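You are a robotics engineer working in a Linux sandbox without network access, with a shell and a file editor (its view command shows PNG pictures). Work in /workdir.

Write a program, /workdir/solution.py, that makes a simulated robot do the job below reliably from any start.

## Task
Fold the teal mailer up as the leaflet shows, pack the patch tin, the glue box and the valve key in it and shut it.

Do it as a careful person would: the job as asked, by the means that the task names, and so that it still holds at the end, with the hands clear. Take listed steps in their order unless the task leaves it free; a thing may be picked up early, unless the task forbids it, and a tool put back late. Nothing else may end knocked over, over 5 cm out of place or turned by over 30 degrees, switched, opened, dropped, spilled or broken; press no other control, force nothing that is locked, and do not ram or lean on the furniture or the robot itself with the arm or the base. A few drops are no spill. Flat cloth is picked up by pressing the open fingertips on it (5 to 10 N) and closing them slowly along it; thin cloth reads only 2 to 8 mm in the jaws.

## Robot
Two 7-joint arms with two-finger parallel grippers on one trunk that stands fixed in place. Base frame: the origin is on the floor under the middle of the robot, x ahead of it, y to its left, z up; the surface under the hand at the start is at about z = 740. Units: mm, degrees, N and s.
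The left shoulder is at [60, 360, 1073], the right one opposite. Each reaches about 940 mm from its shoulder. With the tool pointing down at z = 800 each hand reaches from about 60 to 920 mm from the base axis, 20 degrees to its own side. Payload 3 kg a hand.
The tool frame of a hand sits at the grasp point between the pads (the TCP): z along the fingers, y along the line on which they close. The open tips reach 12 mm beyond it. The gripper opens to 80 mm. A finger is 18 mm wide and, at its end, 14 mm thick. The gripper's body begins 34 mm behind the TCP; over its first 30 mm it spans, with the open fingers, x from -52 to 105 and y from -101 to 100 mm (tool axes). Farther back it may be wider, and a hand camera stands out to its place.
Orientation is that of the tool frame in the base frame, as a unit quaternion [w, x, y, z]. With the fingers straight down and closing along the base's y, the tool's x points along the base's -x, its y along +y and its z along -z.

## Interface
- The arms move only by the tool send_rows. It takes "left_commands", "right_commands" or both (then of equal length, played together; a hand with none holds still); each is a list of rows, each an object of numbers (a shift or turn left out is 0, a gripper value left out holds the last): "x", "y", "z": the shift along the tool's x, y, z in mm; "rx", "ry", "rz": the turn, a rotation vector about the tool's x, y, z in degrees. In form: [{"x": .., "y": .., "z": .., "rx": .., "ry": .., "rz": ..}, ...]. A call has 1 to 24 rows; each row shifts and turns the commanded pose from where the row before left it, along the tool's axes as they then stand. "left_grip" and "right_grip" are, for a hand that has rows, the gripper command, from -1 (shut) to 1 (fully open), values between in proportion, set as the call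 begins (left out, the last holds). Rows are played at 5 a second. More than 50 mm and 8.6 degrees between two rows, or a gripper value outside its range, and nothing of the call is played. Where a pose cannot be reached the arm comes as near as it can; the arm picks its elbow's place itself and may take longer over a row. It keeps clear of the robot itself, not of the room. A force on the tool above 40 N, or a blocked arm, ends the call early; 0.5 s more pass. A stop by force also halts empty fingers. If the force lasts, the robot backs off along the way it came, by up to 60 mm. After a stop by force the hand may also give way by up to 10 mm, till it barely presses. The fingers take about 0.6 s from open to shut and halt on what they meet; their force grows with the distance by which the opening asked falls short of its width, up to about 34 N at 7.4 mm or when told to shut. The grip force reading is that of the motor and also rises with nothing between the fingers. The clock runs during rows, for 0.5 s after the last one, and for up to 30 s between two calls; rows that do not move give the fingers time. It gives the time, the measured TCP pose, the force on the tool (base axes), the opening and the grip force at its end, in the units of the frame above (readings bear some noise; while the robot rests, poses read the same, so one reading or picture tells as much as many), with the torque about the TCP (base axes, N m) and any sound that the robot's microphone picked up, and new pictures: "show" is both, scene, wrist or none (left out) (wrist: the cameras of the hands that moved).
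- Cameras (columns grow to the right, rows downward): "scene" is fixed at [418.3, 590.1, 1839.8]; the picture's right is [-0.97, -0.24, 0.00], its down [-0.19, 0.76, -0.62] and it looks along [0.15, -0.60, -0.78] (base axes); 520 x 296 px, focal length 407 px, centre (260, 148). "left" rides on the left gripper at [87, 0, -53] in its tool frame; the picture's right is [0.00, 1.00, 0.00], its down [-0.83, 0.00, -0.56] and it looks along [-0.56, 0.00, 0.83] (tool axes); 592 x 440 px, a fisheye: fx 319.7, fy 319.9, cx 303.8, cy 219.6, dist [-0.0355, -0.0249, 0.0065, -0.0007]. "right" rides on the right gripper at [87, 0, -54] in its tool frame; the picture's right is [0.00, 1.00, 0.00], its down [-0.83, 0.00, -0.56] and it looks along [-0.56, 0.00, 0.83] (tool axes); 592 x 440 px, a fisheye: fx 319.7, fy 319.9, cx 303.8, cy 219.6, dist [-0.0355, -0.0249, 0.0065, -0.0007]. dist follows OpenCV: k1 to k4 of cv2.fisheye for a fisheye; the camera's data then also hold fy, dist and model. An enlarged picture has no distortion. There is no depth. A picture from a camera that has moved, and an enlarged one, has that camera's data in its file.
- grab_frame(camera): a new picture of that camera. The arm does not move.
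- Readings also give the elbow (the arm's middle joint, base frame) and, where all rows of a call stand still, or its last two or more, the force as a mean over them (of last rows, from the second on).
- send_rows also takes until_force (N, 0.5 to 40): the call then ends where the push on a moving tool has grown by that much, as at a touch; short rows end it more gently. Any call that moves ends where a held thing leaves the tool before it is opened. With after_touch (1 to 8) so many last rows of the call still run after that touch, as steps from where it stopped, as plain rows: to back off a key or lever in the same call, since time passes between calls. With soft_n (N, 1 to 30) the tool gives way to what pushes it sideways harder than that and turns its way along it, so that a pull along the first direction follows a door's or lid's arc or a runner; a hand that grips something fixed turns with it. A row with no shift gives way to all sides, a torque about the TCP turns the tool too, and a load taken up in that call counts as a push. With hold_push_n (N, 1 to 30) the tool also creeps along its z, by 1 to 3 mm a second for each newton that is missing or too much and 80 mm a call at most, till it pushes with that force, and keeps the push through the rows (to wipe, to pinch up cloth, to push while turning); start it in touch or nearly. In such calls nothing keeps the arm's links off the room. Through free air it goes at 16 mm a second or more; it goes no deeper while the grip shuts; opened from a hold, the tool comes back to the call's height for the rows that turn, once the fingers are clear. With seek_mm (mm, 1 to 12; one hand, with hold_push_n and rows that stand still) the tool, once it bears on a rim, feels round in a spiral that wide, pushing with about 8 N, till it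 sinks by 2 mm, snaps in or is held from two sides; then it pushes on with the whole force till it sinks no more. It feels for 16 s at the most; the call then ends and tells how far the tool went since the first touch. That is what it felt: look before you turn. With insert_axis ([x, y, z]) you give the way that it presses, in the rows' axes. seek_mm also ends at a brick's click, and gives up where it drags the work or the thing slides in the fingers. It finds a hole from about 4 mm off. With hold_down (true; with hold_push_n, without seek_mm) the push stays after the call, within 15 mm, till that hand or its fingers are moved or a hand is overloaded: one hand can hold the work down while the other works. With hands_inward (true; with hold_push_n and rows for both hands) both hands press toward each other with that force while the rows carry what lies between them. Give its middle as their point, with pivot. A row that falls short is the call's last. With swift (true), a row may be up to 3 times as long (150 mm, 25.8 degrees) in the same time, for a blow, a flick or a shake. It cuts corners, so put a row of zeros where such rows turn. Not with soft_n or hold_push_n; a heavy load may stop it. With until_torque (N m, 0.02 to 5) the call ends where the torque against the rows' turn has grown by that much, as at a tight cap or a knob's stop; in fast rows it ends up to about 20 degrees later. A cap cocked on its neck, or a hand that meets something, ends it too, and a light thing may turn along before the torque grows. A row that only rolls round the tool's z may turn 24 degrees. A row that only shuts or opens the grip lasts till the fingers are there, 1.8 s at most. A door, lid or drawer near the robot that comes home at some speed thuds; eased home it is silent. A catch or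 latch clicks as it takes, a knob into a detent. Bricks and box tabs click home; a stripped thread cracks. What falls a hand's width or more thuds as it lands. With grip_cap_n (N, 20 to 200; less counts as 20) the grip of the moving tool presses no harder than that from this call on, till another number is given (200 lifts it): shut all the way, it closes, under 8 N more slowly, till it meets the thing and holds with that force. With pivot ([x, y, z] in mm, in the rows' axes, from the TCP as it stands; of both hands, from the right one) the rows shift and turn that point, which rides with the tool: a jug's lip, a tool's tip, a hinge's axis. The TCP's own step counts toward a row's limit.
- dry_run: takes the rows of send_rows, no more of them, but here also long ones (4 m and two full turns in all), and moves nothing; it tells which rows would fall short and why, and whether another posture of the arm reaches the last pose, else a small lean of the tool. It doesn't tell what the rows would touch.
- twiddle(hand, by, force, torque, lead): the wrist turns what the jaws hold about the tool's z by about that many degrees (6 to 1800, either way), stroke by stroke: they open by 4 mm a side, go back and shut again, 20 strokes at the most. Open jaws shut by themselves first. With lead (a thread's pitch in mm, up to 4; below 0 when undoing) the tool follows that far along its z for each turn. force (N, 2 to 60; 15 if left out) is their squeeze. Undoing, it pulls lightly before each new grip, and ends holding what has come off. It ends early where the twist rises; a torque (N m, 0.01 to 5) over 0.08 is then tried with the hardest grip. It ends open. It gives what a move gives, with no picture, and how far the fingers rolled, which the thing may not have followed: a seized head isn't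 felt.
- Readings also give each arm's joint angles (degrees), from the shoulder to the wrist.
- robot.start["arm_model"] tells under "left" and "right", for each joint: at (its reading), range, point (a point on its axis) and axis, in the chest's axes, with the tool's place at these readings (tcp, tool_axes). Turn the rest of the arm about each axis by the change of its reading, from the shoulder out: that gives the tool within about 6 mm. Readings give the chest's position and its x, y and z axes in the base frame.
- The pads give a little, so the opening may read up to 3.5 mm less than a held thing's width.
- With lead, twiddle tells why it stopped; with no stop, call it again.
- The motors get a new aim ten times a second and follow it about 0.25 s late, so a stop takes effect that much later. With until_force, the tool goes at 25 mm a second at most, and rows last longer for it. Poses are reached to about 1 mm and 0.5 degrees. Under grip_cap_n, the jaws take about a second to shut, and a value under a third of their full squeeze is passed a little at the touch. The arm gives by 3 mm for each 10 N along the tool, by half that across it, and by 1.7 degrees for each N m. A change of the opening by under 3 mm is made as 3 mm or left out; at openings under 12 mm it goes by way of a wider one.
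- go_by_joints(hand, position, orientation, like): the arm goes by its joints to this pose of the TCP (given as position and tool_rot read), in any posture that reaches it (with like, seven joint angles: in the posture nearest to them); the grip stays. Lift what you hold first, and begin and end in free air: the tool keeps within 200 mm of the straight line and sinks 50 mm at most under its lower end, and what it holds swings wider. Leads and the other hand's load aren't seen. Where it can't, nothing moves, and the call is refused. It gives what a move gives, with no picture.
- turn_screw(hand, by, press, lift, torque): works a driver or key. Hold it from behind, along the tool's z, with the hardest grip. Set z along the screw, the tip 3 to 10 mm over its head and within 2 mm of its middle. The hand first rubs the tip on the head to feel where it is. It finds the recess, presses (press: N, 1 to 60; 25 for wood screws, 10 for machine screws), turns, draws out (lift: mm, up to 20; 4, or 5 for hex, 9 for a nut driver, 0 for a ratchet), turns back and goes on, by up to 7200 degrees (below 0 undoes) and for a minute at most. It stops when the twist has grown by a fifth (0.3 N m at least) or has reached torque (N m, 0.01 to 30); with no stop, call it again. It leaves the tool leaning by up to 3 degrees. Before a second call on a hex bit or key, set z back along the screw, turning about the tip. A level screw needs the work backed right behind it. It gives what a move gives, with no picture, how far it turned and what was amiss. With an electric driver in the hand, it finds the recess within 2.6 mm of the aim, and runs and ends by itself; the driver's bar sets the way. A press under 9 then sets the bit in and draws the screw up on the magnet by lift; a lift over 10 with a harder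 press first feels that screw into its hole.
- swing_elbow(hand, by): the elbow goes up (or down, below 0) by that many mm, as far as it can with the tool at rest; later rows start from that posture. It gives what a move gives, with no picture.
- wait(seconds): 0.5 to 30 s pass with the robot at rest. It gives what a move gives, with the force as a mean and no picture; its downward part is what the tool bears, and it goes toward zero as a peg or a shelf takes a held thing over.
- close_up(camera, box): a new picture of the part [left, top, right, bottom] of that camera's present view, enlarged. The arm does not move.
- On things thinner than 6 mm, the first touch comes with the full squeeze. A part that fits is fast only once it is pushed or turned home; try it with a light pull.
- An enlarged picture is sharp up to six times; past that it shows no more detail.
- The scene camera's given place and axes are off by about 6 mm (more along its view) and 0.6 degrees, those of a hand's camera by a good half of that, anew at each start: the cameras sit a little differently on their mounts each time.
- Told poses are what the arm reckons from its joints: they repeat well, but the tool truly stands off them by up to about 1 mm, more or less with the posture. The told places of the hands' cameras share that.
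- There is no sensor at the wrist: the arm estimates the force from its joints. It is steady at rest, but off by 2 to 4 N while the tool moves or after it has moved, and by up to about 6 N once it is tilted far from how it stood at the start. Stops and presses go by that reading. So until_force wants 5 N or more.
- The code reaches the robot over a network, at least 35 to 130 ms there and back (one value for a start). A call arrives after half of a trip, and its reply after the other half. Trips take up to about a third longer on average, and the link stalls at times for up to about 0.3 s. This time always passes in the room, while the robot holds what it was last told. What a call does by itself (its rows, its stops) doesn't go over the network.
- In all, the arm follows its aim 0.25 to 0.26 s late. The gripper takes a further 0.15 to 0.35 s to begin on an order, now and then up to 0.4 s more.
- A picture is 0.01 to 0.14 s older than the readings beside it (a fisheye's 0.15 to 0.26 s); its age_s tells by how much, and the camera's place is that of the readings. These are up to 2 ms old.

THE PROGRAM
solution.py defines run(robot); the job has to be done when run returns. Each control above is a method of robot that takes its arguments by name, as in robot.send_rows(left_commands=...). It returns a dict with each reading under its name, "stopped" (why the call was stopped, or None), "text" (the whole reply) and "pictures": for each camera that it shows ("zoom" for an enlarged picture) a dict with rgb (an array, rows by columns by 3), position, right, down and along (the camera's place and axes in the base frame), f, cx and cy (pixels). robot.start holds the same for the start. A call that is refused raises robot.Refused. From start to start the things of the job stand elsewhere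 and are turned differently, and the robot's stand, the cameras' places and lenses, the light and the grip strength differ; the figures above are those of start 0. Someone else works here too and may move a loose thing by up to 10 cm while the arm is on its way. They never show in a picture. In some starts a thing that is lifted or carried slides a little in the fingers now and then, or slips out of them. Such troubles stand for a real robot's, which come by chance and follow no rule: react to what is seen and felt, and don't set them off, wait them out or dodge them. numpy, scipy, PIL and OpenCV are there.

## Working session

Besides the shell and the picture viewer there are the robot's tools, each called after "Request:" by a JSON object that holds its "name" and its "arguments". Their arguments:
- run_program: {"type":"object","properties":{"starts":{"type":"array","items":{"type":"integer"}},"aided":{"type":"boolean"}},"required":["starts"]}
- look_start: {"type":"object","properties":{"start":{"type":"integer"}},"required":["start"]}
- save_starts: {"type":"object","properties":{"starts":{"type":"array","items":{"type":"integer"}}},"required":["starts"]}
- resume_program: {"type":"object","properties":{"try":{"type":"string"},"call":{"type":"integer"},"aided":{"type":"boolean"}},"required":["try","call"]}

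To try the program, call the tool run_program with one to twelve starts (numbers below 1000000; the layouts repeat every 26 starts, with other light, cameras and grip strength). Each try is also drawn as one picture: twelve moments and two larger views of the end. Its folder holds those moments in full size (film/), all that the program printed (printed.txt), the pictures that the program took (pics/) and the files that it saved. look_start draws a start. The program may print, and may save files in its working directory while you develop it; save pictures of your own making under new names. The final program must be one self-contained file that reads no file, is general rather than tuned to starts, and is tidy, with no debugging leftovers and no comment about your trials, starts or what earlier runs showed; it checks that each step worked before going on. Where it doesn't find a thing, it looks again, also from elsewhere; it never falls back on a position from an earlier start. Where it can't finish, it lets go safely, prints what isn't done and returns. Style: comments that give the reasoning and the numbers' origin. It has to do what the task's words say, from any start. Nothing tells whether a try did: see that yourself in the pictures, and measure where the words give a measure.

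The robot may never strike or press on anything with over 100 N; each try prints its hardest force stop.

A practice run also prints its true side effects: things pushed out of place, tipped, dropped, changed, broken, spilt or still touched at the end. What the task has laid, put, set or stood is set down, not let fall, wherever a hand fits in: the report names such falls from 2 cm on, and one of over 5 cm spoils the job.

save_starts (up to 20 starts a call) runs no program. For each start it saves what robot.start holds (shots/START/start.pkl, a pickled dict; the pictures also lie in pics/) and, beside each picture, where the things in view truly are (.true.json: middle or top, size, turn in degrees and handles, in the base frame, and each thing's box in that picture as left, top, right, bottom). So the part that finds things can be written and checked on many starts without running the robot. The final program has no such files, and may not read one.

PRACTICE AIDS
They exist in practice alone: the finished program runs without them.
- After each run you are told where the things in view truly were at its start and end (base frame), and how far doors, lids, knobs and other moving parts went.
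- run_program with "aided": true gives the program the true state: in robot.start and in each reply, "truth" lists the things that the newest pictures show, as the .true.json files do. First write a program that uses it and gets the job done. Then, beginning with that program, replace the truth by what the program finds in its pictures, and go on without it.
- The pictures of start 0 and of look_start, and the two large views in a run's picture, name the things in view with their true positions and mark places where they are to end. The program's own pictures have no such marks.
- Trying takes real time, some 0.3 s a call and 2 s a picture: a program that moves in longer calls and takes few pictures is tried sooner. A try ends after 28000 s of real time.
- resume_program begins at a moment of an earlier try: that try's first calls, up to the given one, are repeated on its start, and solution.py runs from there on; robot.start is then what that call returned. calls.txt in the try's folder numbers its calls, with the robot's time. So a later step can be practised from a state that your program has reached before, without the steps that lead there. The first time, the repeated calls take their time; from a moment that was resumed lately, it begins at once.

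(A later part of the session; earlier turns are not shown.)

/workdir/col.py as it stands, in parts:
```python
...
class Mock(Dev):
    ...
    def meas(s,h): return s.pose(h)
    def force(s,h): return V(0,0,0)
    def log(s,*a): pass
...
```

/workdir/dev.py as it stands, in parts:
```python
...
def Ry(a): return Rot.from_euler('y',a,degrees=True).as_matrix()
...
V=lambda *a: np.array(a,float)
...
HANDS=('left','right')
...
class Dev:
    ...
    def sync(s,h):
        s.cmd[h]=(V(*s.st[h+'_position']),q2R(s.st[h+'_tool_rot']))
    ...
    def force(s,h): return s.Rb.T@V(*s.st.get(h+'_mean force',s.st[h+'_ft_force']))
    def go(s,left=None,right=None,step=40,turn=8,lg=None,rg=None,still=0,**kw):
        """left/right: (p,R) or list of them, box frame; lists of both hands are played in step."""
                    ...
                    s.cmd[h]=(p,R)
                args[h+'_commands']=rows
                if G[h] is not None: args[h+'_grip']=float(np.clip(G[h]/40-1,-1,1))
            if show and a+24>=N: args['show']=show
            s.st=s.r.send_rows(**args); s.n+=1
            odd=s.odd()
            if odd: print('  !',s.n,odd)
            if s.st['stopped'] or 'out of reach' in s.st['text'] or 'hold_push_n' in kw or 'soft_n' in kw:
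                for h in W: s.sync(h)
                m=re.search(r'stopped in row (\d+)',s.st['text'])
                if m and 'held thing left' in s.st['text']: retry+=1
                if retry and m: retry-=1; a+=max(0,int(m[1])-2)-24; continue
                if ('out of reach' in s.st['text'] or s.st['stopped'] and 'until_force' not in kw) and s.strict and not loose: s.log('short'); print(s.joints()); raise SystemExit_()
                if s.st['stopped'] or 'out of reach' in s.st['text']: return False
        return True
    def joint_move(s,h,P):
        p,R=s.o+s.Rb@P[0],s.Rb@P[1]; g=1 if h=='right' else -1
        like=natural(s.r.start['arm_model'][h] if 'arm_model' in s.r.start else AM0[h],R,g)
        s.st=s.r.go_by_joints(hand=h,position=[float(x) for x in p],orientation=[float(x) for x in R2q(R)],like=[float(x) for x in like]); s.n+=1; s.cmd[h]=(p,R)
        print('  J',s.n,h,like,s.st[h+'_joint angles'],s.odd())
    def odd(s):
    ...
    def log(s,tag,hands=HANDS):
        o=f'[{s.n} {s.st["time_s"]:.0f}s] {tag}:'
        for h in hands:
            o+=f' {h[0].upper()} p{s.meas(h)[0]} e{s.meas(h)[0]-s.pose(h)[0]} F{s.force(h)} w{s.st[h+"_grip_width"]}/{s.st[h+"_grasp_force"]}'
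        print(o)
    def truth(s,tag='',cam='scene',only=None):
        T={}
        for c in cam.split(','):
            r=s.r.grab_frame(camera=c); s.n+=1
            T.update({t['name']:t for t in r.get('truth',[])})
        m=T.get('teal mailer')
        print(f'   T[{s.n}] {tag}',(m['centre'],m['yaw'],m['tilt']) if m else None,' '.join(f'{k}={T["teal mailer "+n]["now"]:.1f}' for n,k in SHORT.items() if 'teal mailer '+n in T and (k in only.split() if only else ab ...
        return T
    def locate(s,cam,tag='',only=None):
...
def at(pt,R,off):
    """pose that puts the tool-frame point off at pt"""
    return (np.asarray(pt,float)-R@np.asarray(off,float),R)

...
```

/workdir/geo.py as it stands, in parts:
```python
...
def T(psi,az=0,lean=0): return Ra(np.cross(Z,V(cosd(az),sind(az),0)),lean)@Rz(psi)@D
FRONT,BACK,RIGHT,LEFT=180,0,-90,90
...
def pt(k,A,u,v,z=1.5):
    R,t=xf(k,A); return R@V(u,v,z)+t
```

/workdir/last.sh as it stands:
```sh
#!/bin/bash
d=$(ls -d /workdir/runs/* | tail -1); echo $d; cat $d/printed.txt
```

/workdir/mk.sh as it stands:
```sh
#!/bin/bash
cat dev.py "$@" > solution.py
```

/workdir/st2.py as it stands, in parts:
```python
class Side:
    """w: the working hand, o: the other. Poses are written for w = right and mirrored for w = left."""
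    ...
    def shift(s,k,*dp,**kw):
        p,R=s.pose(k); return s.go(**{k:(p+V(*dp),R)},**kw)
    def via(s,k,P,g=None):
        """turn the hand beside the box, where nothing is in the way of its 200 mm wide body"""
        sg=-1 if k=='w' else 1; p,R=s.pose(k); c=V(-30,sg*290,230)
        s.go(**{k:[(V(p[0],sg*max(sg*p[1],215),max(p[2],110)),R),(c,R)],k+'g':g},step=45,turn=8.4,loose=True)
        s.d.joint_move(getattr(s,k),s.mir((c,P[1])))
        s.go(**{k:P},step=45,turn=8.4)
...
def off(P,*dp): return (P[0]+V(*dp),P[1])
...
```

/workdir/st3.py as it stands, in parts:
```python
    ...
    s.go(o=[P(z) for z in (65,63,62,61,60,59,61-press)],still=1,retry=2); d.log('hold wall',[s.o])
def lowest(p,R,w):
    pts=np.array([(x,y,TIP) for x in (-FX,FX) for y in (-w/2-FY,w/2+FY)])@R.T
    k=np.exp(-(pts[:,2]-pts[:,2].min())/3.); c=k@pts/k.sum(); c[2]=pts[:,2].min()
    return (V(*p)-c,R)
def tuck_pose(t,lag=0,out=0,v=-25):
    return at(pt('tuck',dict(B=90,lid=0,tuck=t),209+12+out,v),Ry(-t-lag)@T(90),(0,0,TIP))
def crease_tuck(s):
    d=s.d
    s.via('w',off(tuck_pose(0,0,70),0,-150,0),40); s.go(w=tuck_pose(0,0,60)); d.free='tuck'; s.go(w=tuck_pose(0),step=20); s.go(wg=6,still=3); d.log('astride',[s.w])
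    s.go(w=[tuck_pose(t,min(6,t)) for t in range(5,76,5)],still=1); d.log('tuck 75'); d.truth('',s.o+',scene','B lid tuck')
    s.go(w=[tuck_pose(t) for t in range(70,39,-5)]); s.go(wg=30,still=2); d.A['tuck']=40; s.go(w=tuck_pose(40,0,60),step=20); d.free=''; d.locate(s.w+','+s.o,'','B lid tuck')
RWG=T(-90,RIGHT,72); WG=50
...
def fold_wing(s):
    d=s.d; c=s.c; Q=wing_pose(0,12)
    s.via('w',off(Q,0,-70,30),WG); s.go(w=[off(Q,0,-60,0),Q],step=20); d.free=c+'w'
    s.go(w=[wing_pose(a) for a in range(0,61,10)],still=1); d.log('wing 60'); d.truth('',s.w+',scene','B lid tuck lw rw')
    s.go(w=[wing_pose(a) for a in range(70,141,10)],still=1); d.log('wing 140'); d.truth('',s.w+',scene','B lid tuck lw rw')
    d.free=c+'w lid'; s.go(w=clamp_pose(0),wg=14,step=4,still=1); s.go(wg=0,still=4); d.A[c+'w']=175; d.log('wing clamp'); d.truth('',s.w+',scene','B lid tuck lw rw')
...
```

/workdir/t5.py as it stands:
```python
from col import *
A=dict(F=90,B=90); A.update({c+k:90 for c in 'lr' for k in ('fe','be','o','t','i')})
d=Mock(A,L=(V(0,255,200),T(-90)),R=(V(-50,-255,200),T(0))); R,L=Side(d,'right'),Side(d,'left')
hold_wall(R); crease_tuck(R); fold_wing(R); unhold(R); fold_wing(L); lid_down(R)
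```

Request:
{"name": "resume_program", "arguments": {"try": "049_start15", "call": 265, "aided": true}}

```text
start 15: the program crashed; ended at 454 s after 70 calls; force stops 0; side effects: rk box on the floor; picture: runs/051_start15/film.png
truly, at the start (base frame, mm): teal mailer middle [571.0, 50.0, 742.0], turned -90.0 degrees; patch tin middle [810.0, 338.0, 748.0], turned 35.0 degrees; teal mailer inside top [575.0, 50.0, 743.0], turned -90.0 degrees; glue box middle [575.0, -290.0, 748.0], turned 49.0 degrees; valve key middle [660.0, -222.0, 748.0], turned -101.0 degrees; teal mailer left inner wall middle [573.0, 232.0, 742.0], turned to -0.0 degrees (shut 90.0, open 0.0); teal mailer left wall top middle [573.0, 200.0, 742.0], turned to -0.0 degrees (shut 90.0, open 0.0); teal mailer left outer wall middle [572.0, 168.0, 742.0], turned to 0.0 degrees (shut 90.0, open 0.0); teal mailer left back ear middle [651.0, 157.0, 741.0], turned to 0.0 degrees (shut 90.0, open 0.0); teal mailer right inner wall middle [570.0, -131.0, 742.0], turned to -0.0 degrees (shut 90.0, open 0.0); teal mailer left front ear middle [493.0, 159.0, 742.0], turned to 0.0 degrees (shut 90.0, open 0.0); teal mailer right wall top middle [570.0, -99.0, 742.0], turned to -0.0 degrees (shut 90.0, open 0.0); teal mailer left lid wing middle [732.0, 147.0, 741.0], turned to 0.0 degrees (shut 90.0, open 0.0); teal mailer right outer wall middle [570.0, -67.0, 742.0], turned to 0.0 degrees (shut 90.0, open 0.0); teal mailer right front ear middle [491.0, -56.0, 742.0], turned to 0.0 degrees (shut 90.0, open 0.0); teal mailer right back ear middle [649.0, -58.0, 741.0], turned to -0.0 degrees (shut 90.0, open 0.0)
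truly, at the end (base frame, mm): patch tin middle [810.0, 338.0, 748.0], turned 35.0 degrees; glue box middle [510.0, -324.0, 748.0], turned 47.0 degrees; valve key middle [660.0, -222.0, 748.0], turned -101.0 degrees; leaflet middle [1022.0, 116.0, 873.0], turned -94.0 degrees
truly, parts that move: teal mailer left inner wall turns from 90 (shut) to 0 (open) degrees: -0 at the start, -0 to 96 on the way, 90.6 at the end; teal mailer left wall top turns from 90 (shut) to 0 (open) degrees: -0 at the start, -0 to 88.7 on the way, 88.7 at the end; teal mailer left outer wall turns from 90 (shut) to 0 (open) degrees: 0 at the start, 0 to 90.2 on the way, 89.5 at the end; teal mailer left back ear turns from 90 (shut) to 0 (open) degrees: 0 at the start, 0 to 89.4 on the way, 89.4 at the end; teal mailer right inner wall turns from 90 (shut) to 0 (open) degrees: -0 at the start, -0 to 110.9 on the way, 97.2 at the end; teal mailer left front ear turns from 90 (shut) to 0 (open) degrees: 0 at the start, 0 to 89.4 on the way, 89.4 at the end; teal mailer right wall top turns from 90 (shut) to 0 (open) degrees: -0 at the start, -0 to 82 on the way, 82 at the end; teal mailer left lid wing turns from 90 (shut) to 0 (open) degrees: 0 at the start, -116.1 to 1.5 on the way, -111.2 at the end
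[-0.2 -0.4  0.4] F[-1.4 -1.1 -1. ] w50.0/0.1
   T[38]  ([500.0, 43.0, 741.0], -96.0, 0) B=90.2 lid=1.2 lw=0.8 rw=1.5 tuck=31.4
[39 420s] wing 140: L p[-23.4  88.9  75.9] e[ 0.5 -0.   4.2] F[-1.4 -1.6  2.7] w0.0/25.1 R p[ 51.4 -64.3 115.3] e[-0.3 -0.1  0.5] F[-0.8 -1.8 -1. ] w50.0/0.0
   T[41]  ([491.0, 74.0, 741.0], -100.0, 0) B=90.3 lid=1.3 lw=0.8 rw=1.5 tuck=31.4
[43 423s] wing clamp: L p[-23.4  88.9  75.8] e[ 0.5 -0.   4.1] F[-1.3 -1.7  2.7] w0.0/25.0 R p[ 49.1 -65.9 120.7] e[ 0.6 -0.3 -0.1] F[-1.7  0.  -2.2] w0.0/29.2
   T[45]  ([491.0, 74.0, 741.0], -100.0, 0) B=90.3 lid=1.3 lw=0.8 rw=1.5 tuck=31.4
@@ unhold 45
@@ fold_wing 47
  J 49 left [  0.   10.    0.  135.   82.9  72.9  36.8] [-13.3, 1.9, -7.7, 145.7, 66.7, 83.6, 31.1] 
[52 439s] wing 60: L p[ 59.9 117.6 114.8] e[0.4 6.7 0. ] F[1.2 7.7 3.6] w50.7/0.1 R p[ 49.7 -71.9 121. ] e[ 1.2 -6.3  0.2] F[ -1.5 -11.7   0.1] w0.0/29.2
   T[54]  ([468.0, 55.0, 742.0], -88.0, 0) B=90.4 lid=1.1 lw=1.1 rw=1.5 tuck=31.3
[55 441s] wing 140: L p[ 51.   65.5 114.6] e[-0.8  1.4 -0.2] F[-2.7  1.2  2.2] w50.7/0.0 R p[ 48.9 -67.7 121.3] e[ 0.4 -2.1  0.5] F[ 0.5 -6.1 -1.2] w0.0/29.3
   T[57]  ([419.0, 35.0, 745.0], -71.0, 4) B=90.7 lid=-1.5 lw=-116.1 rw=-3.6 tuck=31.3
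[59 445s] wing clamp: L p[ 47.8  66.5 120.8] e[-0.7  0.9  0. ] F[ 0.2 -1.   2.1] w0.0/25.7 R p[ 48.6 -67.  121.2] e[ 0.1 -1.4  0.4] F[ 0.3 -5.  -1.5] w0.0/29.2
   T[61]  ([424.0, 40.0, 744.0], -70.0, 2) B=90.7 lid=-1.0 lw=-111.2 rw=-3.5 tuck=31.3
@@ lid_down 61
  ! 62 heard: thud, thud
[62 449s] lid 45: L p[ 5.5 66.  98.8] e[-0.2  0.4  0.2] F[-0.2 -3.2  3.1] w0.0/25.5 R p[  5.6 -65.3  99.3] e[-0.1  0.3  0.7] F[ 1.1 -0.6 -1.2] w0.0/29.1
   T[65]  ([658.0, -68.0, 49.0], -128.0, 69) 
   T[70]  None 
Traceback (most recent call last):
  File "solution.py", line 118, in run
    try: main(robot)
         ~~~~^^^^^^^
  File "solution.py", line 353, in main
    print('@@',f.__name__,d.n); f(*a)
                                ~^^^^
  File "solution.py", line 347, in lid_down
    d.locate('left,right,scene','','B lid tuck lw rw')
    ~~~~~~~~^^^^^^^^^^^^^^^^^^^^^^^^^^^^^^^^^^^^^^^^^^
  File "solution.py", line 100, in locate
    T=s.truth(tag,cam,only); m=T['teal mailer']; A=[];B=[]
                               ~^^^^^^^^^^^^^^^
KeyError: 'teal mailer'
```

```bash
cd /workdir && ./last.sh | head -32 | cut -c1-240
```

```text
/workdir/runs/051_start15
   T[2]  ([515.0, 35.0, 742.0], -85.0, 0) F=89.1 B=88.9 rfe=89.4 rbe=89.4 lt=83.3 li=95.9 ro=89.6 rt=81.9 ri=97.3 lw=0.8
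   T[8]  ([515.0, 35.0, 741.0], -85.0, 0) F=89.2 B=89.0 rfe=89.4 lt=83.3 li=95.9 ro=89.6 rt=81.9 ri=97.3 lw=0.8
  J 10 right [  0.   10.    0.  135.   -0.   35.  -94.9] [11.1, -6.2, 2.0, 142.2, 0.2, 44.1, -81.7] 
@@ hold_wall 11
  J 13 left [   0.    10.     0.   135.    85.1   38.8 -129.7] [-6.5, -19.1, 1.8, 161.2, 78.8, 42.3, -125.9] 
[16 384s] hold wall: L p[-23.6  88.9  75.8] e[-0.  -0.1  4.1] F[-3.  -0.6 15.5] w0.0/24.4
@@ crease_tuck 16
  J 18 right [  0.   10.    0.  135.   -0.   35.  -94.9] [11.1, -6.3, 2.0, 142.3, 0.2, 44.2, -82.1] 
[22 394s] astride: R p[ 51.5 -24.6 183. ] e[-0.   0.4 -0.2] F[-0.5 -2.3  0.7] w6.1/0.1
[23 398s] tuck 75: L p[-23.3  88.7  75.7] e[ 0.3 -0.2  4. ] F[-1.9 -1.3 12.9] w0.0/24.8 R p[ 27.4 -24.7 165.8] e[-0.5  0.3  1.8] F[-0.8 -1.   3.7] w7.1/3.6
   T[25]  ([515.0, 36.0, 741.0], -85.0, 0) B=89.5 lid=3.3 tuck=65.3
  ! 26 stopped in row 8 (right hand): the held thing left the tool; the commanded pose is now the measured one
   T[31]  ([514.0, 35.0, 741.0], -86.0, 0) B=90.1 lid=1.0 tuck=31.4
@@ fold_wing 31
  J 33 right [  0.   10.    0.  135.   76.   77.8  35.8] [-2.9, 9.2, -7.4, 136.1, 68.6, 84.1, 33.6] 
[36 417s] wing 60: L p[-23.4  88.9  75.9] e[ 0.5 -0.   4.2] F[-1.3 -1.7  2.7] w0.0/25.1 R p[  59.3 -111.3  115.2] e[-0.2 -0.4  0.4] F[-1.4 -1.1 -1. ] w50.0/0.1
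   T[38]  ([500.0, 43.0, 741.0], -96.0, 0) B=90.2 lid=1.2 lw=0.8 rw=1.5 tuck=31.4
[39 420s] wing 140: L p[-23.4  88.9  75.9] e[ 0.5 -0.   4.2] F[-1.4 -1.6  2.7] w0.0/25.1 R p[ 51.4 -64.3 115.3] e[-0.3 -0.1  0.5] F[-0.8 -1.8 -1. ] w50.0/0.0
   T[41]  ([491.0, 74.0, 741.0], -100.0, 0) B=90.3 lid=1.3 lw=0.8 rw=1.5 tuck=31.4
[43 423s] wing clamp: L p[-23.4  88.9  75.8] e[ 0.5 -0.   4.1] F[-1.3 -1.7  2.7] w0.0/25.0 R p[ 49.1 -65.9 120.7] e[ 0.6 -0.3 -0.1] F[-1.7  0.  -2.2] w0.0/29.2
   T[45]  ([491.0, 74.0, 741.0], -100.0, 0) B=90.3 lid=1.3 lw=0.8 rw=1.5 tuck=31.4
@@ unhold 45
@@ fold_wing 47
  J 49 left [  0.   10.    0.  135.   82.9  72.9  36.8] [-13.3, 1.9, -7.7, 145.7, 66.7, 83.6, 31.1] 
[52 439s] wing 60: L p[ 59.9 117.6 114.8] e[0.4 6.7 0. ] F[1.2 7.7 3.6] w50.7/0.1 R p[ 49.7 -71.9 121. ] e[ 1.2 -6.3  0.2] F[ -1.5 -11.7   0.1] w0.0/29.2
   T[54]  ([468.0, 55.0, 742.0], -88.0, 0) B=90.4 lid=1.1 lw=1.1 rw=1.5 tuck=31.3
[55 441s] wing 140: L p[ 51.   65.5 114.6] e[-0.8  1.4 -0.2] F[-2.7  1.2  2.2] w50.7/0.0 R p[ 48.9 -67.7 121.3] e[ 0.4 -2.1  0.5] F[ 0.5 -6.1 -1.2] w0.0/29.3
   T[57]  ([419.0, 35.0, 745.0], -71.0, 4) B=90.7 lid=-1.5 lw=-116.1 rw=-3.6 tuck=31.3
[59 445s] wing clamp: L p[ 47.8  66.5 120.8] e[-0.7  0.9  0. ] F[ 0.2 -1.   2.1] w0.0/25.7 R p[ 48.6 -67.  121.2] e[ 0.1 -1.4  0.4] F[ 0.3 -5.  -1.5] w0.0/29.2
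   T[61]  ([424.0, 40.0, 744.0], -70.0, 2) B=90.7 lid=-1.0 lw=-111.2 rw=-3.5 tuck=31.3
@@ lid_down 61
```

View /workdir/runs/051_start15/film.png

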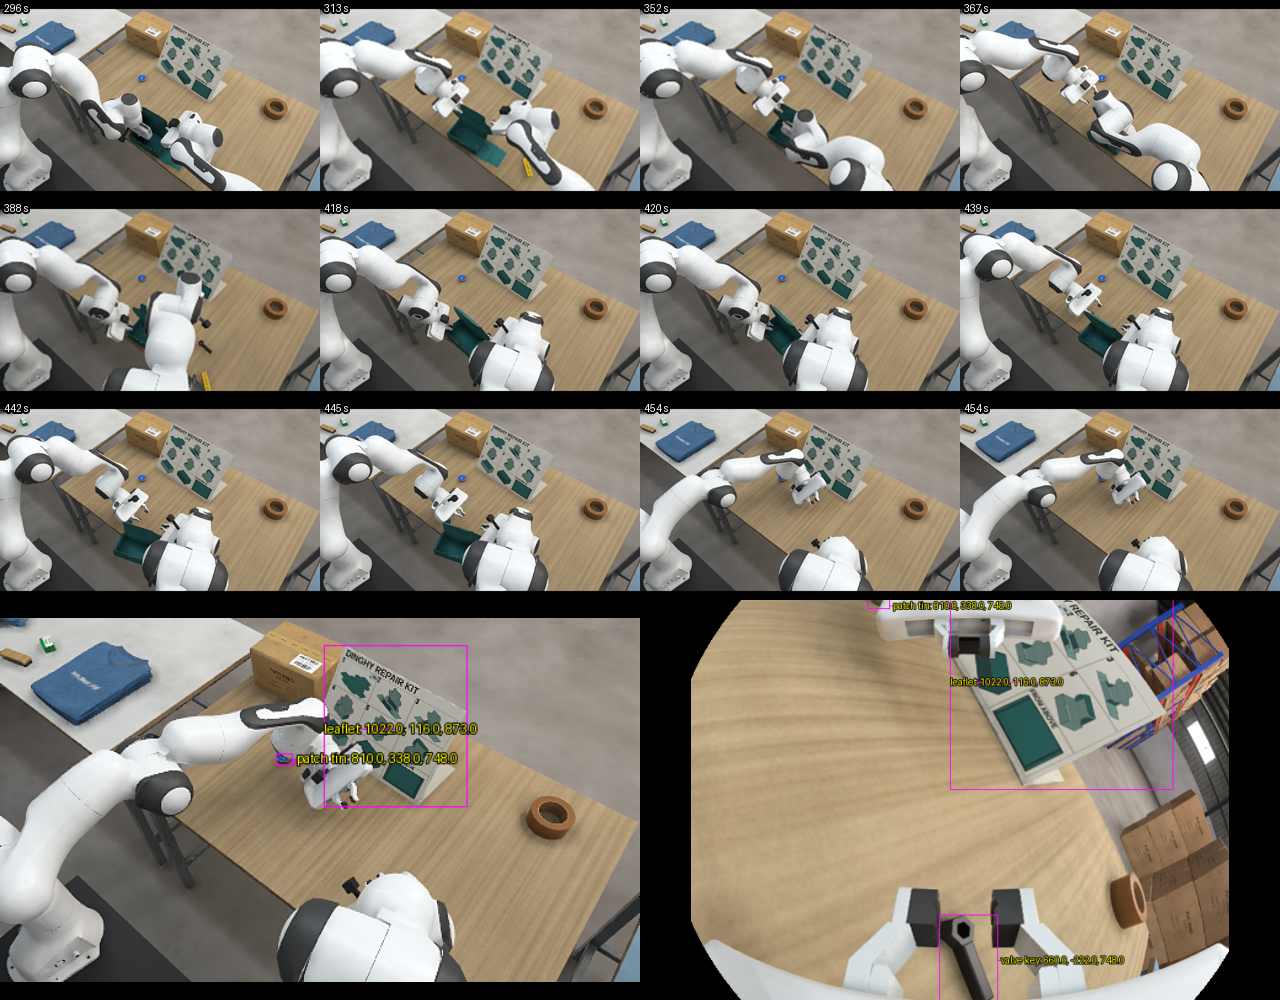

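```bash
cd /workdir && python3 - <<'E'
s=open('dev.py').read()
s=s.replace("                for h in W: s.sync(h)\n","                for h in (HANDS if s.st['stopped'] else W): s.sync(h)\n")
s=s.replace("s.n+=1; s.cmd[h]=(p,R)\n","s.n+=1; s.sync('left'); s.sync('right'); s.cmd[h]=(p,R); s.log('J')\n")
open('dev.py','w').write(s)
s=open('st3.py').read()
s=s.replace("def lowest(",'''def firm(s,press=4):
    d=s.d
    if d.force(s.o)[2]<7: d.sync(s.o); s.shift('o',0,0,-press,step=2,still=1); d.log('again',[s.o])
def lowest(''')
s=s.replace("[tuck_pose(t,min(6,t)) for t in range(5,76,5)]","[tuck_pose(t,min(14,t)) for t in range(4,77,4)]")
s=s.replace("d.log('astride',[s.w])","d.log('astride'); firm(s)")
s=s.replace("s.go(w=[off(Q,0,-60,0),Q],step=20); d.free=c+'w'","s.go(w=[off(Q,0,-60,0),Q],step=20); d.free=c+'w'; firm(s)")
s=s.replace("s.go(w=[tuck_pose(t) for t in range(70,39,-5)]);","s.go(w=[tuck_pose(t) for t in range(70,39,-5)]); d.log('back');")
open('st3.py','w').write(s)
s=open('col.py').read()
s=s.replace("    def force(s,h): return V(0,0,0)","    def force(s,h): return V(0,0,10)")
open('col.py','w').write(s)
E
python3 t5.py
cat > e9.py <<'E'
def main(robot):
    d=Dev(robot); d.locate('left,right,scene'); R,L=Side(d,'right'),Side(d,'left')
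    for f,a in ((hold_wall,(R,)),(crease_tuck,(R,)),(fold_wing,(R,))):
        print('@@',f.__name__,d.n); f(*a)
    d.locate('left,right,scene')
E
./mk.sh geo.py st2.py st3.py e9.py
```

```text
hold_wall 6 ['left'] {'f+/lo': -3.1, 'f+/lt': -3.2, 'f-/li': -3.3, 'f-/lt': -3.2, 'f-/lo': -1.5, 'f+/li': 1.0, 'f-/lfe': 1.9}
crease_tuck 19 ['right'] {'body/F': 0.9}
```

Request:
{"name": "resume_program", "arguments": {"try": "051_start15", "call": 276, "aided": true}}

```text
start 15: the program ran to its end; ended at 427 s after 42 calls; force stops 0; side effects: none; picture: runs/052_start15/film.png
truly, at the start (base frame, mm): teal mailer middle [571.0, 50.0, 742.0], turned -90.0 degrees; patch tin middle [810.0, 338.0, 748.0], turned 35.0 degrees; teal mailer inside top [575.0, 50.0, 743.0], turned -90.0 degrees; glue box middle [575.0, -290.0, 748.0], turned 49.0 degrees; valve key middle [660.0, -222.0, 748.0], turned -101.0 degrees; teal mailer left inner wall middle [573.0, 232.0, 742.0], turned to -0.0 degrees (shut 90.0, open 0.0); teal mailer left wall top middle [573.0, 200.0, 742.0], turned to -0.0 degrees (shut 90.0, open 0.0); teal mailer left outer wall middle [572.0, 168.0, 742.0], turned to 0.0 degrees (shut 90.0, open 0.0); teal mailer left back ear middle [651.0, 157.0, 741.0], turned to 0.0 degrees (shut 90.0, open 0.0); teal mailer right inner wall middle [570.0, -131.0, 742.0], turned to -0.0 degrees (shut 90.0, open 0.0); teal mailer left front ear middle [493.0, 159.0, 742.0], turned to 0.0 degrees (shut 90.0, open 0.0); teal mailer right wall top middle [570.0, -99.0, 742.0], turned to -0.0 degrees (shut 90.0, open 0.0); teal mailer left lid wing middle [732.0, 147.0, 741.0], turned to 0.0 degrees (shut 90.0, open 0.0); teal mailer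 right outer wall middle [570.0, -67.0, 742.0], turned to 0.0 degrees (shut 90.0, open 0.0); teal mailer right front ear middle [491.0, -56.0, 742.0], turned to 0.0 degrees (shut 90.0, open 0.0); teal mailer right back ear middle [649.0, -58.0, 741.0], turned to -0.0 degrees (shut 90.0, open 0.0)
truly, at the end (base frame, mm): teal mailer middle [496.0, 70.0, 741.0], turned -98.0 degrees; patch tin middle [810.0, 338.0, 748.0], turned 35.0 degrees; teal mailer inside top [500.0, 70.0, 743.0], turned -98.0 degrees; teal mailer left wall top middle [508.0, 155.0, 799.0], turned to 93.5 degrees (shut 90.0, open 0.0); teal mailer right lid wing middle [523.0, -33.0, 849.0], turned to 1.5 degrees (shut 90.0, open 0.0); teal mailer left inner wall middle [508.0, 151.0, 771.0], turned to 85.8 degrees (shut 90.0, open 0.0); teal mailer left front ear middle [479.0, 159.0, 769.0], turned to 89.4 degrees (shut 90.0, open 0.0); teal mailer left outer wall middle [509.0, 158.0, 771.0], turned to 89.5 degrees (shut 90.0, open 0.0); teal mailer front wall middle [445.0, 78.0, 770.0], turned to 89.4 degrees (shut 90.0, open 0.0); teal mailer left lid wing middle [551.0, 161.0, 849.0], turned to 0.5 degrees (shut 90.0, open 0.0); teal mailer lid middle [538.0, 64.0, 849.0], turned to 8.5 degrees (shut 90.0, open 0.0); teal mailer back wall middle [547.0, 63.0, 771.0], turned to 91.1 degrees (shut 90.0, open 0.0); teal mailer right wall top middle [484.0, -14.0, 800.0], turned to 82.0 degrees (shut 90.0, open 0.0); teal mailer tuck flap middle [511.0, 68.0, 916.0], turned to 35.9 degrees (shut 90.0, open 0.0); teal mailer right outer wall middle [484.0, -17.0, 771.0], turned to 89.6 degrees (shut 90.0, open 0.0)
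truly, parts that move: teal mailer left inner wall turns from 90 (shut) to 0 (open) degrees: -0 at the start, -0 to 95.9 on the way, 85.8 at the end; teal mailer left wall top turns from 90 (shut) to 0 (open) degrees: -0 at the start, -0 to 93.5 on the way, 93.5 at the end; teal mailer left outer wall turns from 90 (shut) to 0 (open) degrees: 0 at the start, 0 to 90.2 on the way, 89.5 at the end; teal mailer left back ear turns from 90 (shut) to 0 (open) degrees: 0 at the start, 0 to 89.5 on the way, 89.4 at the end; teal mailer right inner wall turns from 90 (shut) to 0 (open) degrees: -0 at the start, -0 to 97.3 on the way, 97.3 at the end; teal mailer left front ear turns from 90 (shut) to 0 (open) degrees: 0 at the start, 0 to 89.8 on the way, 89.4 at the end; teal mailer right wall top turns from 90 (shut) to 0 (open) degrees: -0 at the start, -0 to 82 on the way, 82 at the end; teal mailer left lid wing turns from 90 (shut) to 0 (open) degrees: 0 at the start, 0 to 0.8 on the way, 0.5 at the end
.4 -0.1 -0.1] w36.0/0.0
  J 5 left [   0.    10.     0.   135.    85.2   38.7 -129.7] [-6.9, -19.1, 1.9, 161.1, 78.7, 42.8, -126.0] 
[8 385s] hold wall: L p[-23.4  88.7  75.9] e[ 0.2 -0.2  4.2] F[-2.1 -0.9 15. ] w0.0/24.8
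@@ crease_tuck 8
[10 387s] J: L p[-23.4  88.7  75.9] e[0. 0. 0.] F[-2.  -0.8 15.1] w0.0/24.2 R p[ -30.  -289.7  230.3] e[-0.   0.3  0.3] F[ 0.2 -1.2 -0.1] w40.1/0.1
  J 10 right [  0.  10.   0. 135.  -0.  35. -95.] [11.1, -6.1, 1.9, 142.0, 0.2, 44.2, -82.2] 
[14 394s] astride: L p[-23.3  88.7  75.8] e[ 0.1 -0.  -0.1] F[-1.  -1.  12.4] w0.0/24.9 R p[ 51.4 -24.9 183.6] e[-0.1  0.1  0.4] F[-0.6 -0.9  1.3] w6.1/0.1
[15 399s] tuck 75: L p[-23.   88.8  75.8] e[ 0.4  0.1 -0.1] F[ 0.3 -1.6 13. ] w0.0/24.8 R p[ 28.1 -24.7 162.8] e[0.5 0.3 0.9] F[-2.  -0.9  5.1] w7.1/3.2
   T[17]  ([515.0, 36.0, 741.0], -85.0, 0) lid=2.2 tuck=75.3
  ! 18 stopped in row 3 (right hand): the held thing left the tool; the commanded pose is now the measured one
  ! 19 stopped in row 8 (right hand): the held thing left the tool; the commanded pose is now the measured one
[20 404s] back: L p[-23.2  88.9  76.3] e[-0.1  0.   0.1] F[ 0.4 -2.2  4.6] w0.0/24.7 R p[ 35.7 -25.1 177.6] e[-0.2 -0.1  0.1] F[ 0.1 -0.8 -0.3] w6.1/0.1
   T[24]  ([515.0, 34.0, 741.0], -86.0, 0) B=90.1 lid=0.6 tuck=36.0
@@ fold_wing 24
[26 414s] J: L p[-24.6  89.9  76.2] e[0. 0. 0.] F[-2.6 -3.   1.6] w0.0/24.4 R p[ -30.1 -290.3  230. ] e[-0.1 -0.3  0. ] F[-0.8 -0.8 -1.6] w50.0/0.0
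  J 26 right [  0.   10.    0.  135.   76.2  77.6  35.9] [-3.3, 8.9, -7.1, 136.4, 68.6, 83.9, 33.4] 
[29 418s] again: L p[-24.3  89.6  75.7] e[ 0.4 -0.2  3.4] F[-0.7 -1.9 13.2] w0.0/25.1
[30 420s] wing 60: L p[-24.4  89.6  75.5] e[ 0.3 -0.2  3.2] F[-0.1 -1.3 13.4] w0.0/24.9 R p[  59.2 -111.2  115.4] e[-0.3 -0.3  0.6] F[-0.1 -2.7 -0.8] w50.0/0.0
   T[32]  ([504.0, 29.0, 741.0], -94.0, 0) B=91.3 lid=4.1 lw=0.8 rw=7.1 tuck=36.0
[33 423s] wing 140: L p[-25.   89.8  71.9] e[-0.3  0.  -0.4] F[-0.7 -1.   4. ] w0.0/25.0 R p[ 51.7 -63.9 114.7] e[-0.   0.2 -0.1] F[-0.4 -1.1 -0.6] w50.0/0.1
   T[35]  ([496.0, 70.0, 741.0], -98.0, 0) B=91.1 lid=8.5 lw=0.5 rw=1.5 tuck=35.9
[37 426s] wing clamp: L p[-25.   89.9  71.9] e[-0.3  0.1 -0.4] F[-0.6 -1.   4. ] w0.0/25.2 R p[ 48.2 -65.5 120.6] e[-0.3  0.1 -0.2] F[ 0.2 -0.6 -0.9] w0.0/29.3
   T[39]  ([496.0, 70.0, 741.0], -98.0, 0) B=91.1 lid=8.5 lw=0.5 rw=1.5 tuck=35.9
   T[42]  ([496.0, 70.0, 741.0], -98.0, 0) F=89.4 B=91.1 lfe=89.4 lo=89.5 lt=93.5 li=85.8 ro=89.6 rt=82.0 lid=8.5 rw=1.5 tuck=35.9
```

```bash
cd /workdir && python3 - <<'E'
s=open('st3.py').read()
a=s.index("def tuck_pose("); b=s.index("RWG=")
s=s[:a]+'''def tuck_pose(t,out=0,lid=0,press=0,v=0):
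    return at(pt('tuck',dict(B=90,lid=lid,tuck=t),209+14+out,v)-V(0,0,press),Ry(-t-lid)@T(90),(0,0,TIP))
def crease_tuck(s):
    d=s.d
    s.via('w',off(tuck_pose(0,70),0,-150,0),40); s.go(w=tuck_pose(0,60)); d.free='tuck'; s.go(w=tuck_pose(0),step=20); s.go(wg=0,still=4); s.go(w=tuck_pose(0,0,0,3),step=1); d.log('astride')
    s.go(w=[tuck_pose(t,0,-6*t/92,3) for t in range(4,93,4)],still=1); d.log('tuck 92'); d.truth('',s.o+',scene','B lid tuck')
    s.go(w=[tuck_pose(t,0,-6*(t-40)/52,3) for t in range(88,39,-4)],still=1); d.log('back'); d.A['tuck']=40; d.truth('',s.o+',scene','B lid tuck')
def leave_tuck(s):
    d=s.d; d.free='tuck'; s.go(wg=30,still=2); s.go(w=tuck_pose(40,60),step=20); d.free=''
'''+s[b:]
s=s.replace("; firm(s)","")
open('st3.py','w').write(s)
E
sed -i 's/^hold_wall.*/crease_tuck(R); fold_wing(L); leave_tuck(R); fold_wing(R); lid_down(R)/' t5.py; python3 t5.py
cat > e9.py <<'E'
def main(robot):
    d=Dev(robot); d.locate('left,right,scene'); R,L=Side(d,'right'),Side(d,'left')
    L.via('w',(V(-30,-290,230),T(-90,RIGHT,50)))
    for f,a in ((crease_tuck,(R,)),(fold_wing,(L,)),(leave_tuck,(R,)),(fold_wing,(R,)),(lid_down,(R,))):
        print('@@',f.__name__,d.n); f(*a)
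        b=d.r.grab_frame(camera='scene'); d.n+=1
    d.locate('left,right,scene')
E
./mk.sh geo.py st2.py st3.py e9.py
```

```text
crease_tuck 19 ['right'] {'f-/lid': 1.8, 'f+/lid': 2.0, 'body/F': 2.1}
crease_tuck 20 ['right'] {'f-/lid': 2.5, 'f+/lid': 2.8}
```

Request:
{"name": "resume_program", "arguments": {"try": "051_start15", "call": 276, "aided": true}}

```text
start 15: the program ran to its end; ended at 457 s after 66 calls; force stops 0; side effects: none; picture: runs/053_start15/film.png
truly, at the start (base frame, mm): teal mailer middle [571.0, 50.0, 742.0], turned -90.0 degrees; patch tin middle [810.0, 338.0, 748.0], turned 35.0 degrees; teal mailer inside top [575.0, 50.0, 743.0], turned -90.0 degrees; glue box middle [575.0, -290.0, 748.0], turned 49.0 degrees; valve key middle [660.0, -222.0, 748.0], turned -101.0 degrees; teal mailer left inner wall middle [573.0, 232.0, 742.0], turned to -0.0 degrees (shut 90.0, open 0.0); teal mailer left wall top middle [573.0, 200.0, 742.0], turned to -0.0 degrees (shut 90.0, open 0.0); teal mailer left outer wall middle [572.0, 168.0, 742.0], turned to 0.0 degrees (shut 90.0, open 0.0); teal mailer left back ear middle [651.0, 157.0, 741.0], turned to 0.0 degrees (shut 90.0, open 0.0); teal mailer right inner wall middle [570.0, -131.0, 742.0], turned to -0.0 degrees (shut 90.0, open 0.0); teal mailer left front ear middle [493.0, 159.0, 742.0], turned to 0.0 degrees (shut 90.0, open 0.0); teal mailer right wall top middle [570.0, -99.0, 742.0], turned to -0.0 degrees (shut 90.0, open 0.0); teal mailer left lid wing middle [732.0, 147.0, 741.0], turned to 0.0 degrees (shut 90.0, open 0.0); teal mailer right outer wall middle [570.0, -67.0, 742.0], turned to 0.0 degrees (shut 90.0, open 0.0); teal mailer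 right front ear middle [491.0, -56.0, 742.0], turned to 0.0 degrees (shut 90.0, open 0.0); teal mailer right back ear middle [649.0, -58.0, 741.0], turned to -0.0 degrees (shut 90.0, open 0.0)
truly, at the end (base frame, mm): teal mailer middle [496.0, 39.0, 741.0], turned -84.0 degrees; patch tin middle [810.0, 338.0, 748.0], turned 35.0 degrees; teal mailer inside top [500.0, 40.0, 743.0], turned -84.0 degrees; glue box middle [510.0, -324.0, 748.0], turned 47.0 degrees; teal mailer left lid wing middle [500.0, 112.0, 838.0], turned to 103.5 degrees (shut 90.0, open 0.0); teal mailer right lid wing middle [516.0, -31.0, 838.0], turned to 103.0 degrees (shut 90.0, open 0.0); teal mailer left wall top middle [486.0, 124.0, 800.0], turned to 83.3 degrees (shut 90.0, open 0.0); teal mailer right wall top middle [505.0, -45.0, 800.0], turned to 82.0 degrees (shut 90.0, open 0.0); teal mailer left outer wall middle [486.0, 127.0, 771.0], turned to 89.6 degrees (shut 90.0, open 0.0); teal mailer left inner wall middle [487.0, 120.0, 772.0], turned to 95.9 degrees (shut 90.0, open 0.0); teal mailer right outer wall middle [506.0, -49.0, 771.0], turned to 89.6 degrees (shut 90.0, open 0.0); teal mailer right inner wall middle [505.0, -42.0, 772.0], turned to 97.3 degrees (shut 90.0, open 0.0); teal mailer left front ear middle [457.0, 121.0, 769.0], turned to 89.4 degrees (shut 90.0, open 0.0); teal mailer right front ear middle [476.0, -48.0, 769.0], turned to 89.4 degrees (shut 90.0, open 0.0); teal mailer lid middle [527.0, 43.0, 846.0], turned to 20.7 degrees (shut 90.0, open 0.0); teal mailer tuck flap middle [488.0, 38.0, 906.0], turned to 33.2 degrees (shut 90.0, open 0.0)
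truly, parts that move: teal mailer left inner wall turns from 90 (shut) to 0 (open) degrees: -0 at the start, -0 to 95.9 on the way, 95.9 at the end; teal mailer left wall top turns from 90 (shut) to 0 (open) degrees: -0 at the start, -0 to 83.3 on the way, 83.3 at the end; teal mailer left outer wall turns from 90 (shut) to 0 (open) degrees: 0 at the start, 0 to 89.6 on the way, 89.6 at the end; teal mailer left back ear turns from 90 (shut) to 0 (open) degrees: 0 at the start, 0 to 89.5 on the way, 89.4 at the end; teal mailer right inner wall turns from 90 (shut) to 0 (open) degrees: -0 at the start, -0 to 97.3 on the way, 97.3 at the end; teal mailer left front ear turns from 90 (shut) to 0 (open) degrees: 0 at the start, 0 to 89.4 on the way, 89.4 at the end; teal mailer right wall top turns from 90 (shut) to 0 (open) degrees: -0 at the start, -0 to 82 on the way, 82 at the end; teal mailer left lid wing turns from 90 (shut) to 0 (open) degrees: 0 at the start, 0 to 172 on the way, 103.5 at the end
.0], -85.0, 0) B=91.3 lid=11.3 tuck=27.5
@@ fold_wing 20
[22 403s] J: L p[-29.9 289.8 230.7] e[ 0.1 -0.2  0.7] F[-0.6 -4.8  2.7] w49.6/0.0 R p[ 34.7   0.7 176.9] e[0. 0. 0.] F[ 0.9 -2.1  2. ] w2.7/38.1
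  J 22 left [  0.   10.    0.  135.   83.4  72.5  36.8] [-18.8, 1.1, -2.2, 146.6, 67.1, 83.0, 31.1] 
[25 408s] wing 60: L p[ 59.3 110.7 115. ] e[-0.3 -0.2  0.2] F[ 0.9 -2.1  2.6] w49.3/0.0 R p[ 33.8   1.5 178.3] e[-0.9  0.9  1.4] F[0.2 0.8 4.6] w2.7/38.1
   T[27]  ([529.0, 37.0, 741.0], -84.0, 0) B=91.3 lid=6.1 lw=63.0 rw=0.5 tuck=32.8
[28 411s] wing 140: L p[ 51.1  64.5 114.8] e[-0.6  0.3  0. ] F[-1.8 -2.7  2.7] w49.6/0.1 R p[ 34.4   0.7 178.2] e[-0.3  0.   1.3] F[0.7 0.  4.3] w2.7/37.9
   T[30]  ([530.0, 36.0, 741.0], -85.0, 0) B=91.2 lid=6.1 lw=133.1 rw=0.5 tuck=33.0
[32 419s] wing clamp: L p[ 49.6  66.3 121.4] e[1.1 0.7 0.6] F[ 2.2 -3.4  0.9] w6.1/6.6 R p[ 33.4   1.8 179.1] e[-1.3  1.1  2.2] F[ 0.  -0.6  6.8] w2.7/38.2
   T[34]  ([518.0, 36.0, 742.0], -84.0, 0) B=91.2 lid=-0.1 lw=172.0 rw=0.5 tuck=39.1
@@ leave_tuck 35
@@ fold_wing 38
[40 430s] J: L p[ 48.2  65.5 120.9] e[0. 0. 0.] F[ 0.9 -2.9  3.6] w5.8/5.4 R p[ -30.1 -289.9  230.3] e[-0.1  0.1  0.3] F[-1.1  0.1 -1.5] w49.6/0.0
  J 40 right [  0.   10.    0.  135.   75.5  78.2  35.7] [-7.9, 9.6, -2.2, 135.2, 67.8, 83.8, 33.9] 
[43 436s] wing 60: L p[ 48.3  67.3 121.1] e[0.2 1.8 0.2] F[-1.4  0.4  2.6] w8.5/15.1 R p[  59.7 -113.6  115.5] e[ 0.1 -2.6  0.7] F[ 2.  -4.7 -0.6] w49.6/0.1
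   T[45]  ([498.0, 44.0, 745.0], -93.0, 3) B=90.5 lid=0.2 lw=172.0 rw=14.9 tuck=33.4
[46 440s] wing 140: L p[ 48.5  65.8 121.1] e[0.3 0.3 0.2] F[ 1.5 -1.9  1.6] w6.1/5.5 R p[ 51.8 -64.7 114.8] e[ 0.1 -0.5  0. ] F[-0.7 -1.7  0. ] w50.0/0.4
   T[48]  ([520.0, 32.0, 742.0], -78.0, 1) B=90.4 lid=0.9 lw=172.0 rw=131.2 tuck=33.4
[50 447s] wing clamp: L p[ 48.4  66.  121.2] e[0.2 0.5 0.3] F[ 0.6 -2.6  1. ] w6.1/7.2 R p[ 48.9 -65.8 120.6] e[ 0.4 -0.2 -0.2] F[-0.2 -1.9 -0.2] w5.8/5.5
   T[52]  ([513.0, 35.0, 743.0], -85.0, 1) B=90.4 lid=0.9 lw=172.0 rw=172.0 tuck=33.4
@@ lid_down 53
[54 452s] lid 45: L p[ 5.8 66.3 99.8] e[0.1 0.6 1.2] F[-1.9 -1.6  9.1] w6.1/7.1 R p[  5.3 -65.8  99.7] e[-0.4 -0.2  1.1] F[ 0.8 -3.7  2.6] w6.1/5.7
   T[57]  ([514.0, 37.0, 741.0], -85.0, 0) B=91.3 lid=44.3 lw=172.0 rw=172.0 tuck=33.4
   T[62]  ([496.0, 39.0, 741.0], -84.0, 0) lid=20.7 lw=103.5 rw=103.0 tuck=33.2
   T[66]  ([496.0, 39.0, 741.0], -84.0, 0) lfe=89.4 rfe=89.4 lo=89.6 lt=83.3 li=95.9 ro=89.6 rt=82.0 ri=97.3 lid=20.7 lw=103.5 rw=103.0 tuck=33.2
```

```bash
cd /workdir && ./last.sh | head -14 | cut -c1-240
```

```text
/workdir/runs/053_start15
   T[3]  ([515.0, 35.0, 741.0], -85.0, 0) F=89.2 B=89.0 lfe=89.4 lbe=89.4 lo=89.5 lt=83.3 li=95.9 rt=81.9 lw=0.8
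[5 381s] J: L p[-29.9 289.4 229.8] e[ 0.1 -0.6 -0.2] F[-1.  -1.8  4.2] w59.5/0.1 R p[ -30.9 -289.4  230. ] e[0. 0. 0.] F[-0.1 -0.8  0.5] w36.0/0.0
  J 5 left [  0.   10.    0.  135.   67.6  55.6  43.8] [-16.0, -9.2, 3.4, 150.2, 57.8, 64.6, 43.6] 
@@ crease_tuck 6
[8 384s] J: L p[-29.9 289.3 229.9] e[0. 0. 0.] F[-0.9 -1.7  4.2] w59.5/0.1 R p[ -30.4 -290.3  230. ] e[-0.4 -0.3  0. ] F[-0.2 -0.9  0.4] w40.1/0.0
  J 8 right [  0.  10.   0. 135.  -0.  35. -95.] [11.1, -6.2, 1.9, 142.1, 0.2, 44.2, -82.2] 
[13 391s] astride: L p[-30. 290. 230.] e[-0.   0.7  0.1] F[-1.9 -2.8  2.3] w59.5/0.2 R p[ 51.7   1.2 185.5] e[0.2 1.2 3.3] F[0.5 0.1 6.1] w2.7/38.2
[14 396s] tuck 92: L p[-29.9 290.  230. ] e[0.1 0.7 0.1] F[-0.1 -4.1  2.1] w59.5/0.1 R p[ 35.5   0.3 157.7] e[-0.3  0.3  0.4] F[ 1.1 -0.7  0.7] w2.7/37.5
   T[16]  ([556.0, 39.0, 742.0], -85.0, 1) B=91.3 lid=14.7 tuck=68.8
[17 400s] back: L p[-29.9 289.9 230. ] e[0.1 0.6 0.1] F[ 0.9 -3.   2.6] w59.5/0.0 R p[ 34.7   0.5 176.6] e[0.1 0.5 0.5] F[ 1.  -2.   1.9] w2.7/37.3
   T[19]  ([539.0, 37.0, 741.0], -85.0, 0) B=91.3 lid=11.3 tuck=27.5
@@ fold_wing 20
[22 403s] J: L p[-29.9 289.8 230.7] e[ 0.1 -0.2  0.7] F[-0.6 -4.8  2.7] w49.6/0.0 R p[ 34.7   0.7 176.9] e[0. 0. 0.] F[ 0.9 -2.1  2. ] w2.7/38.1
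```

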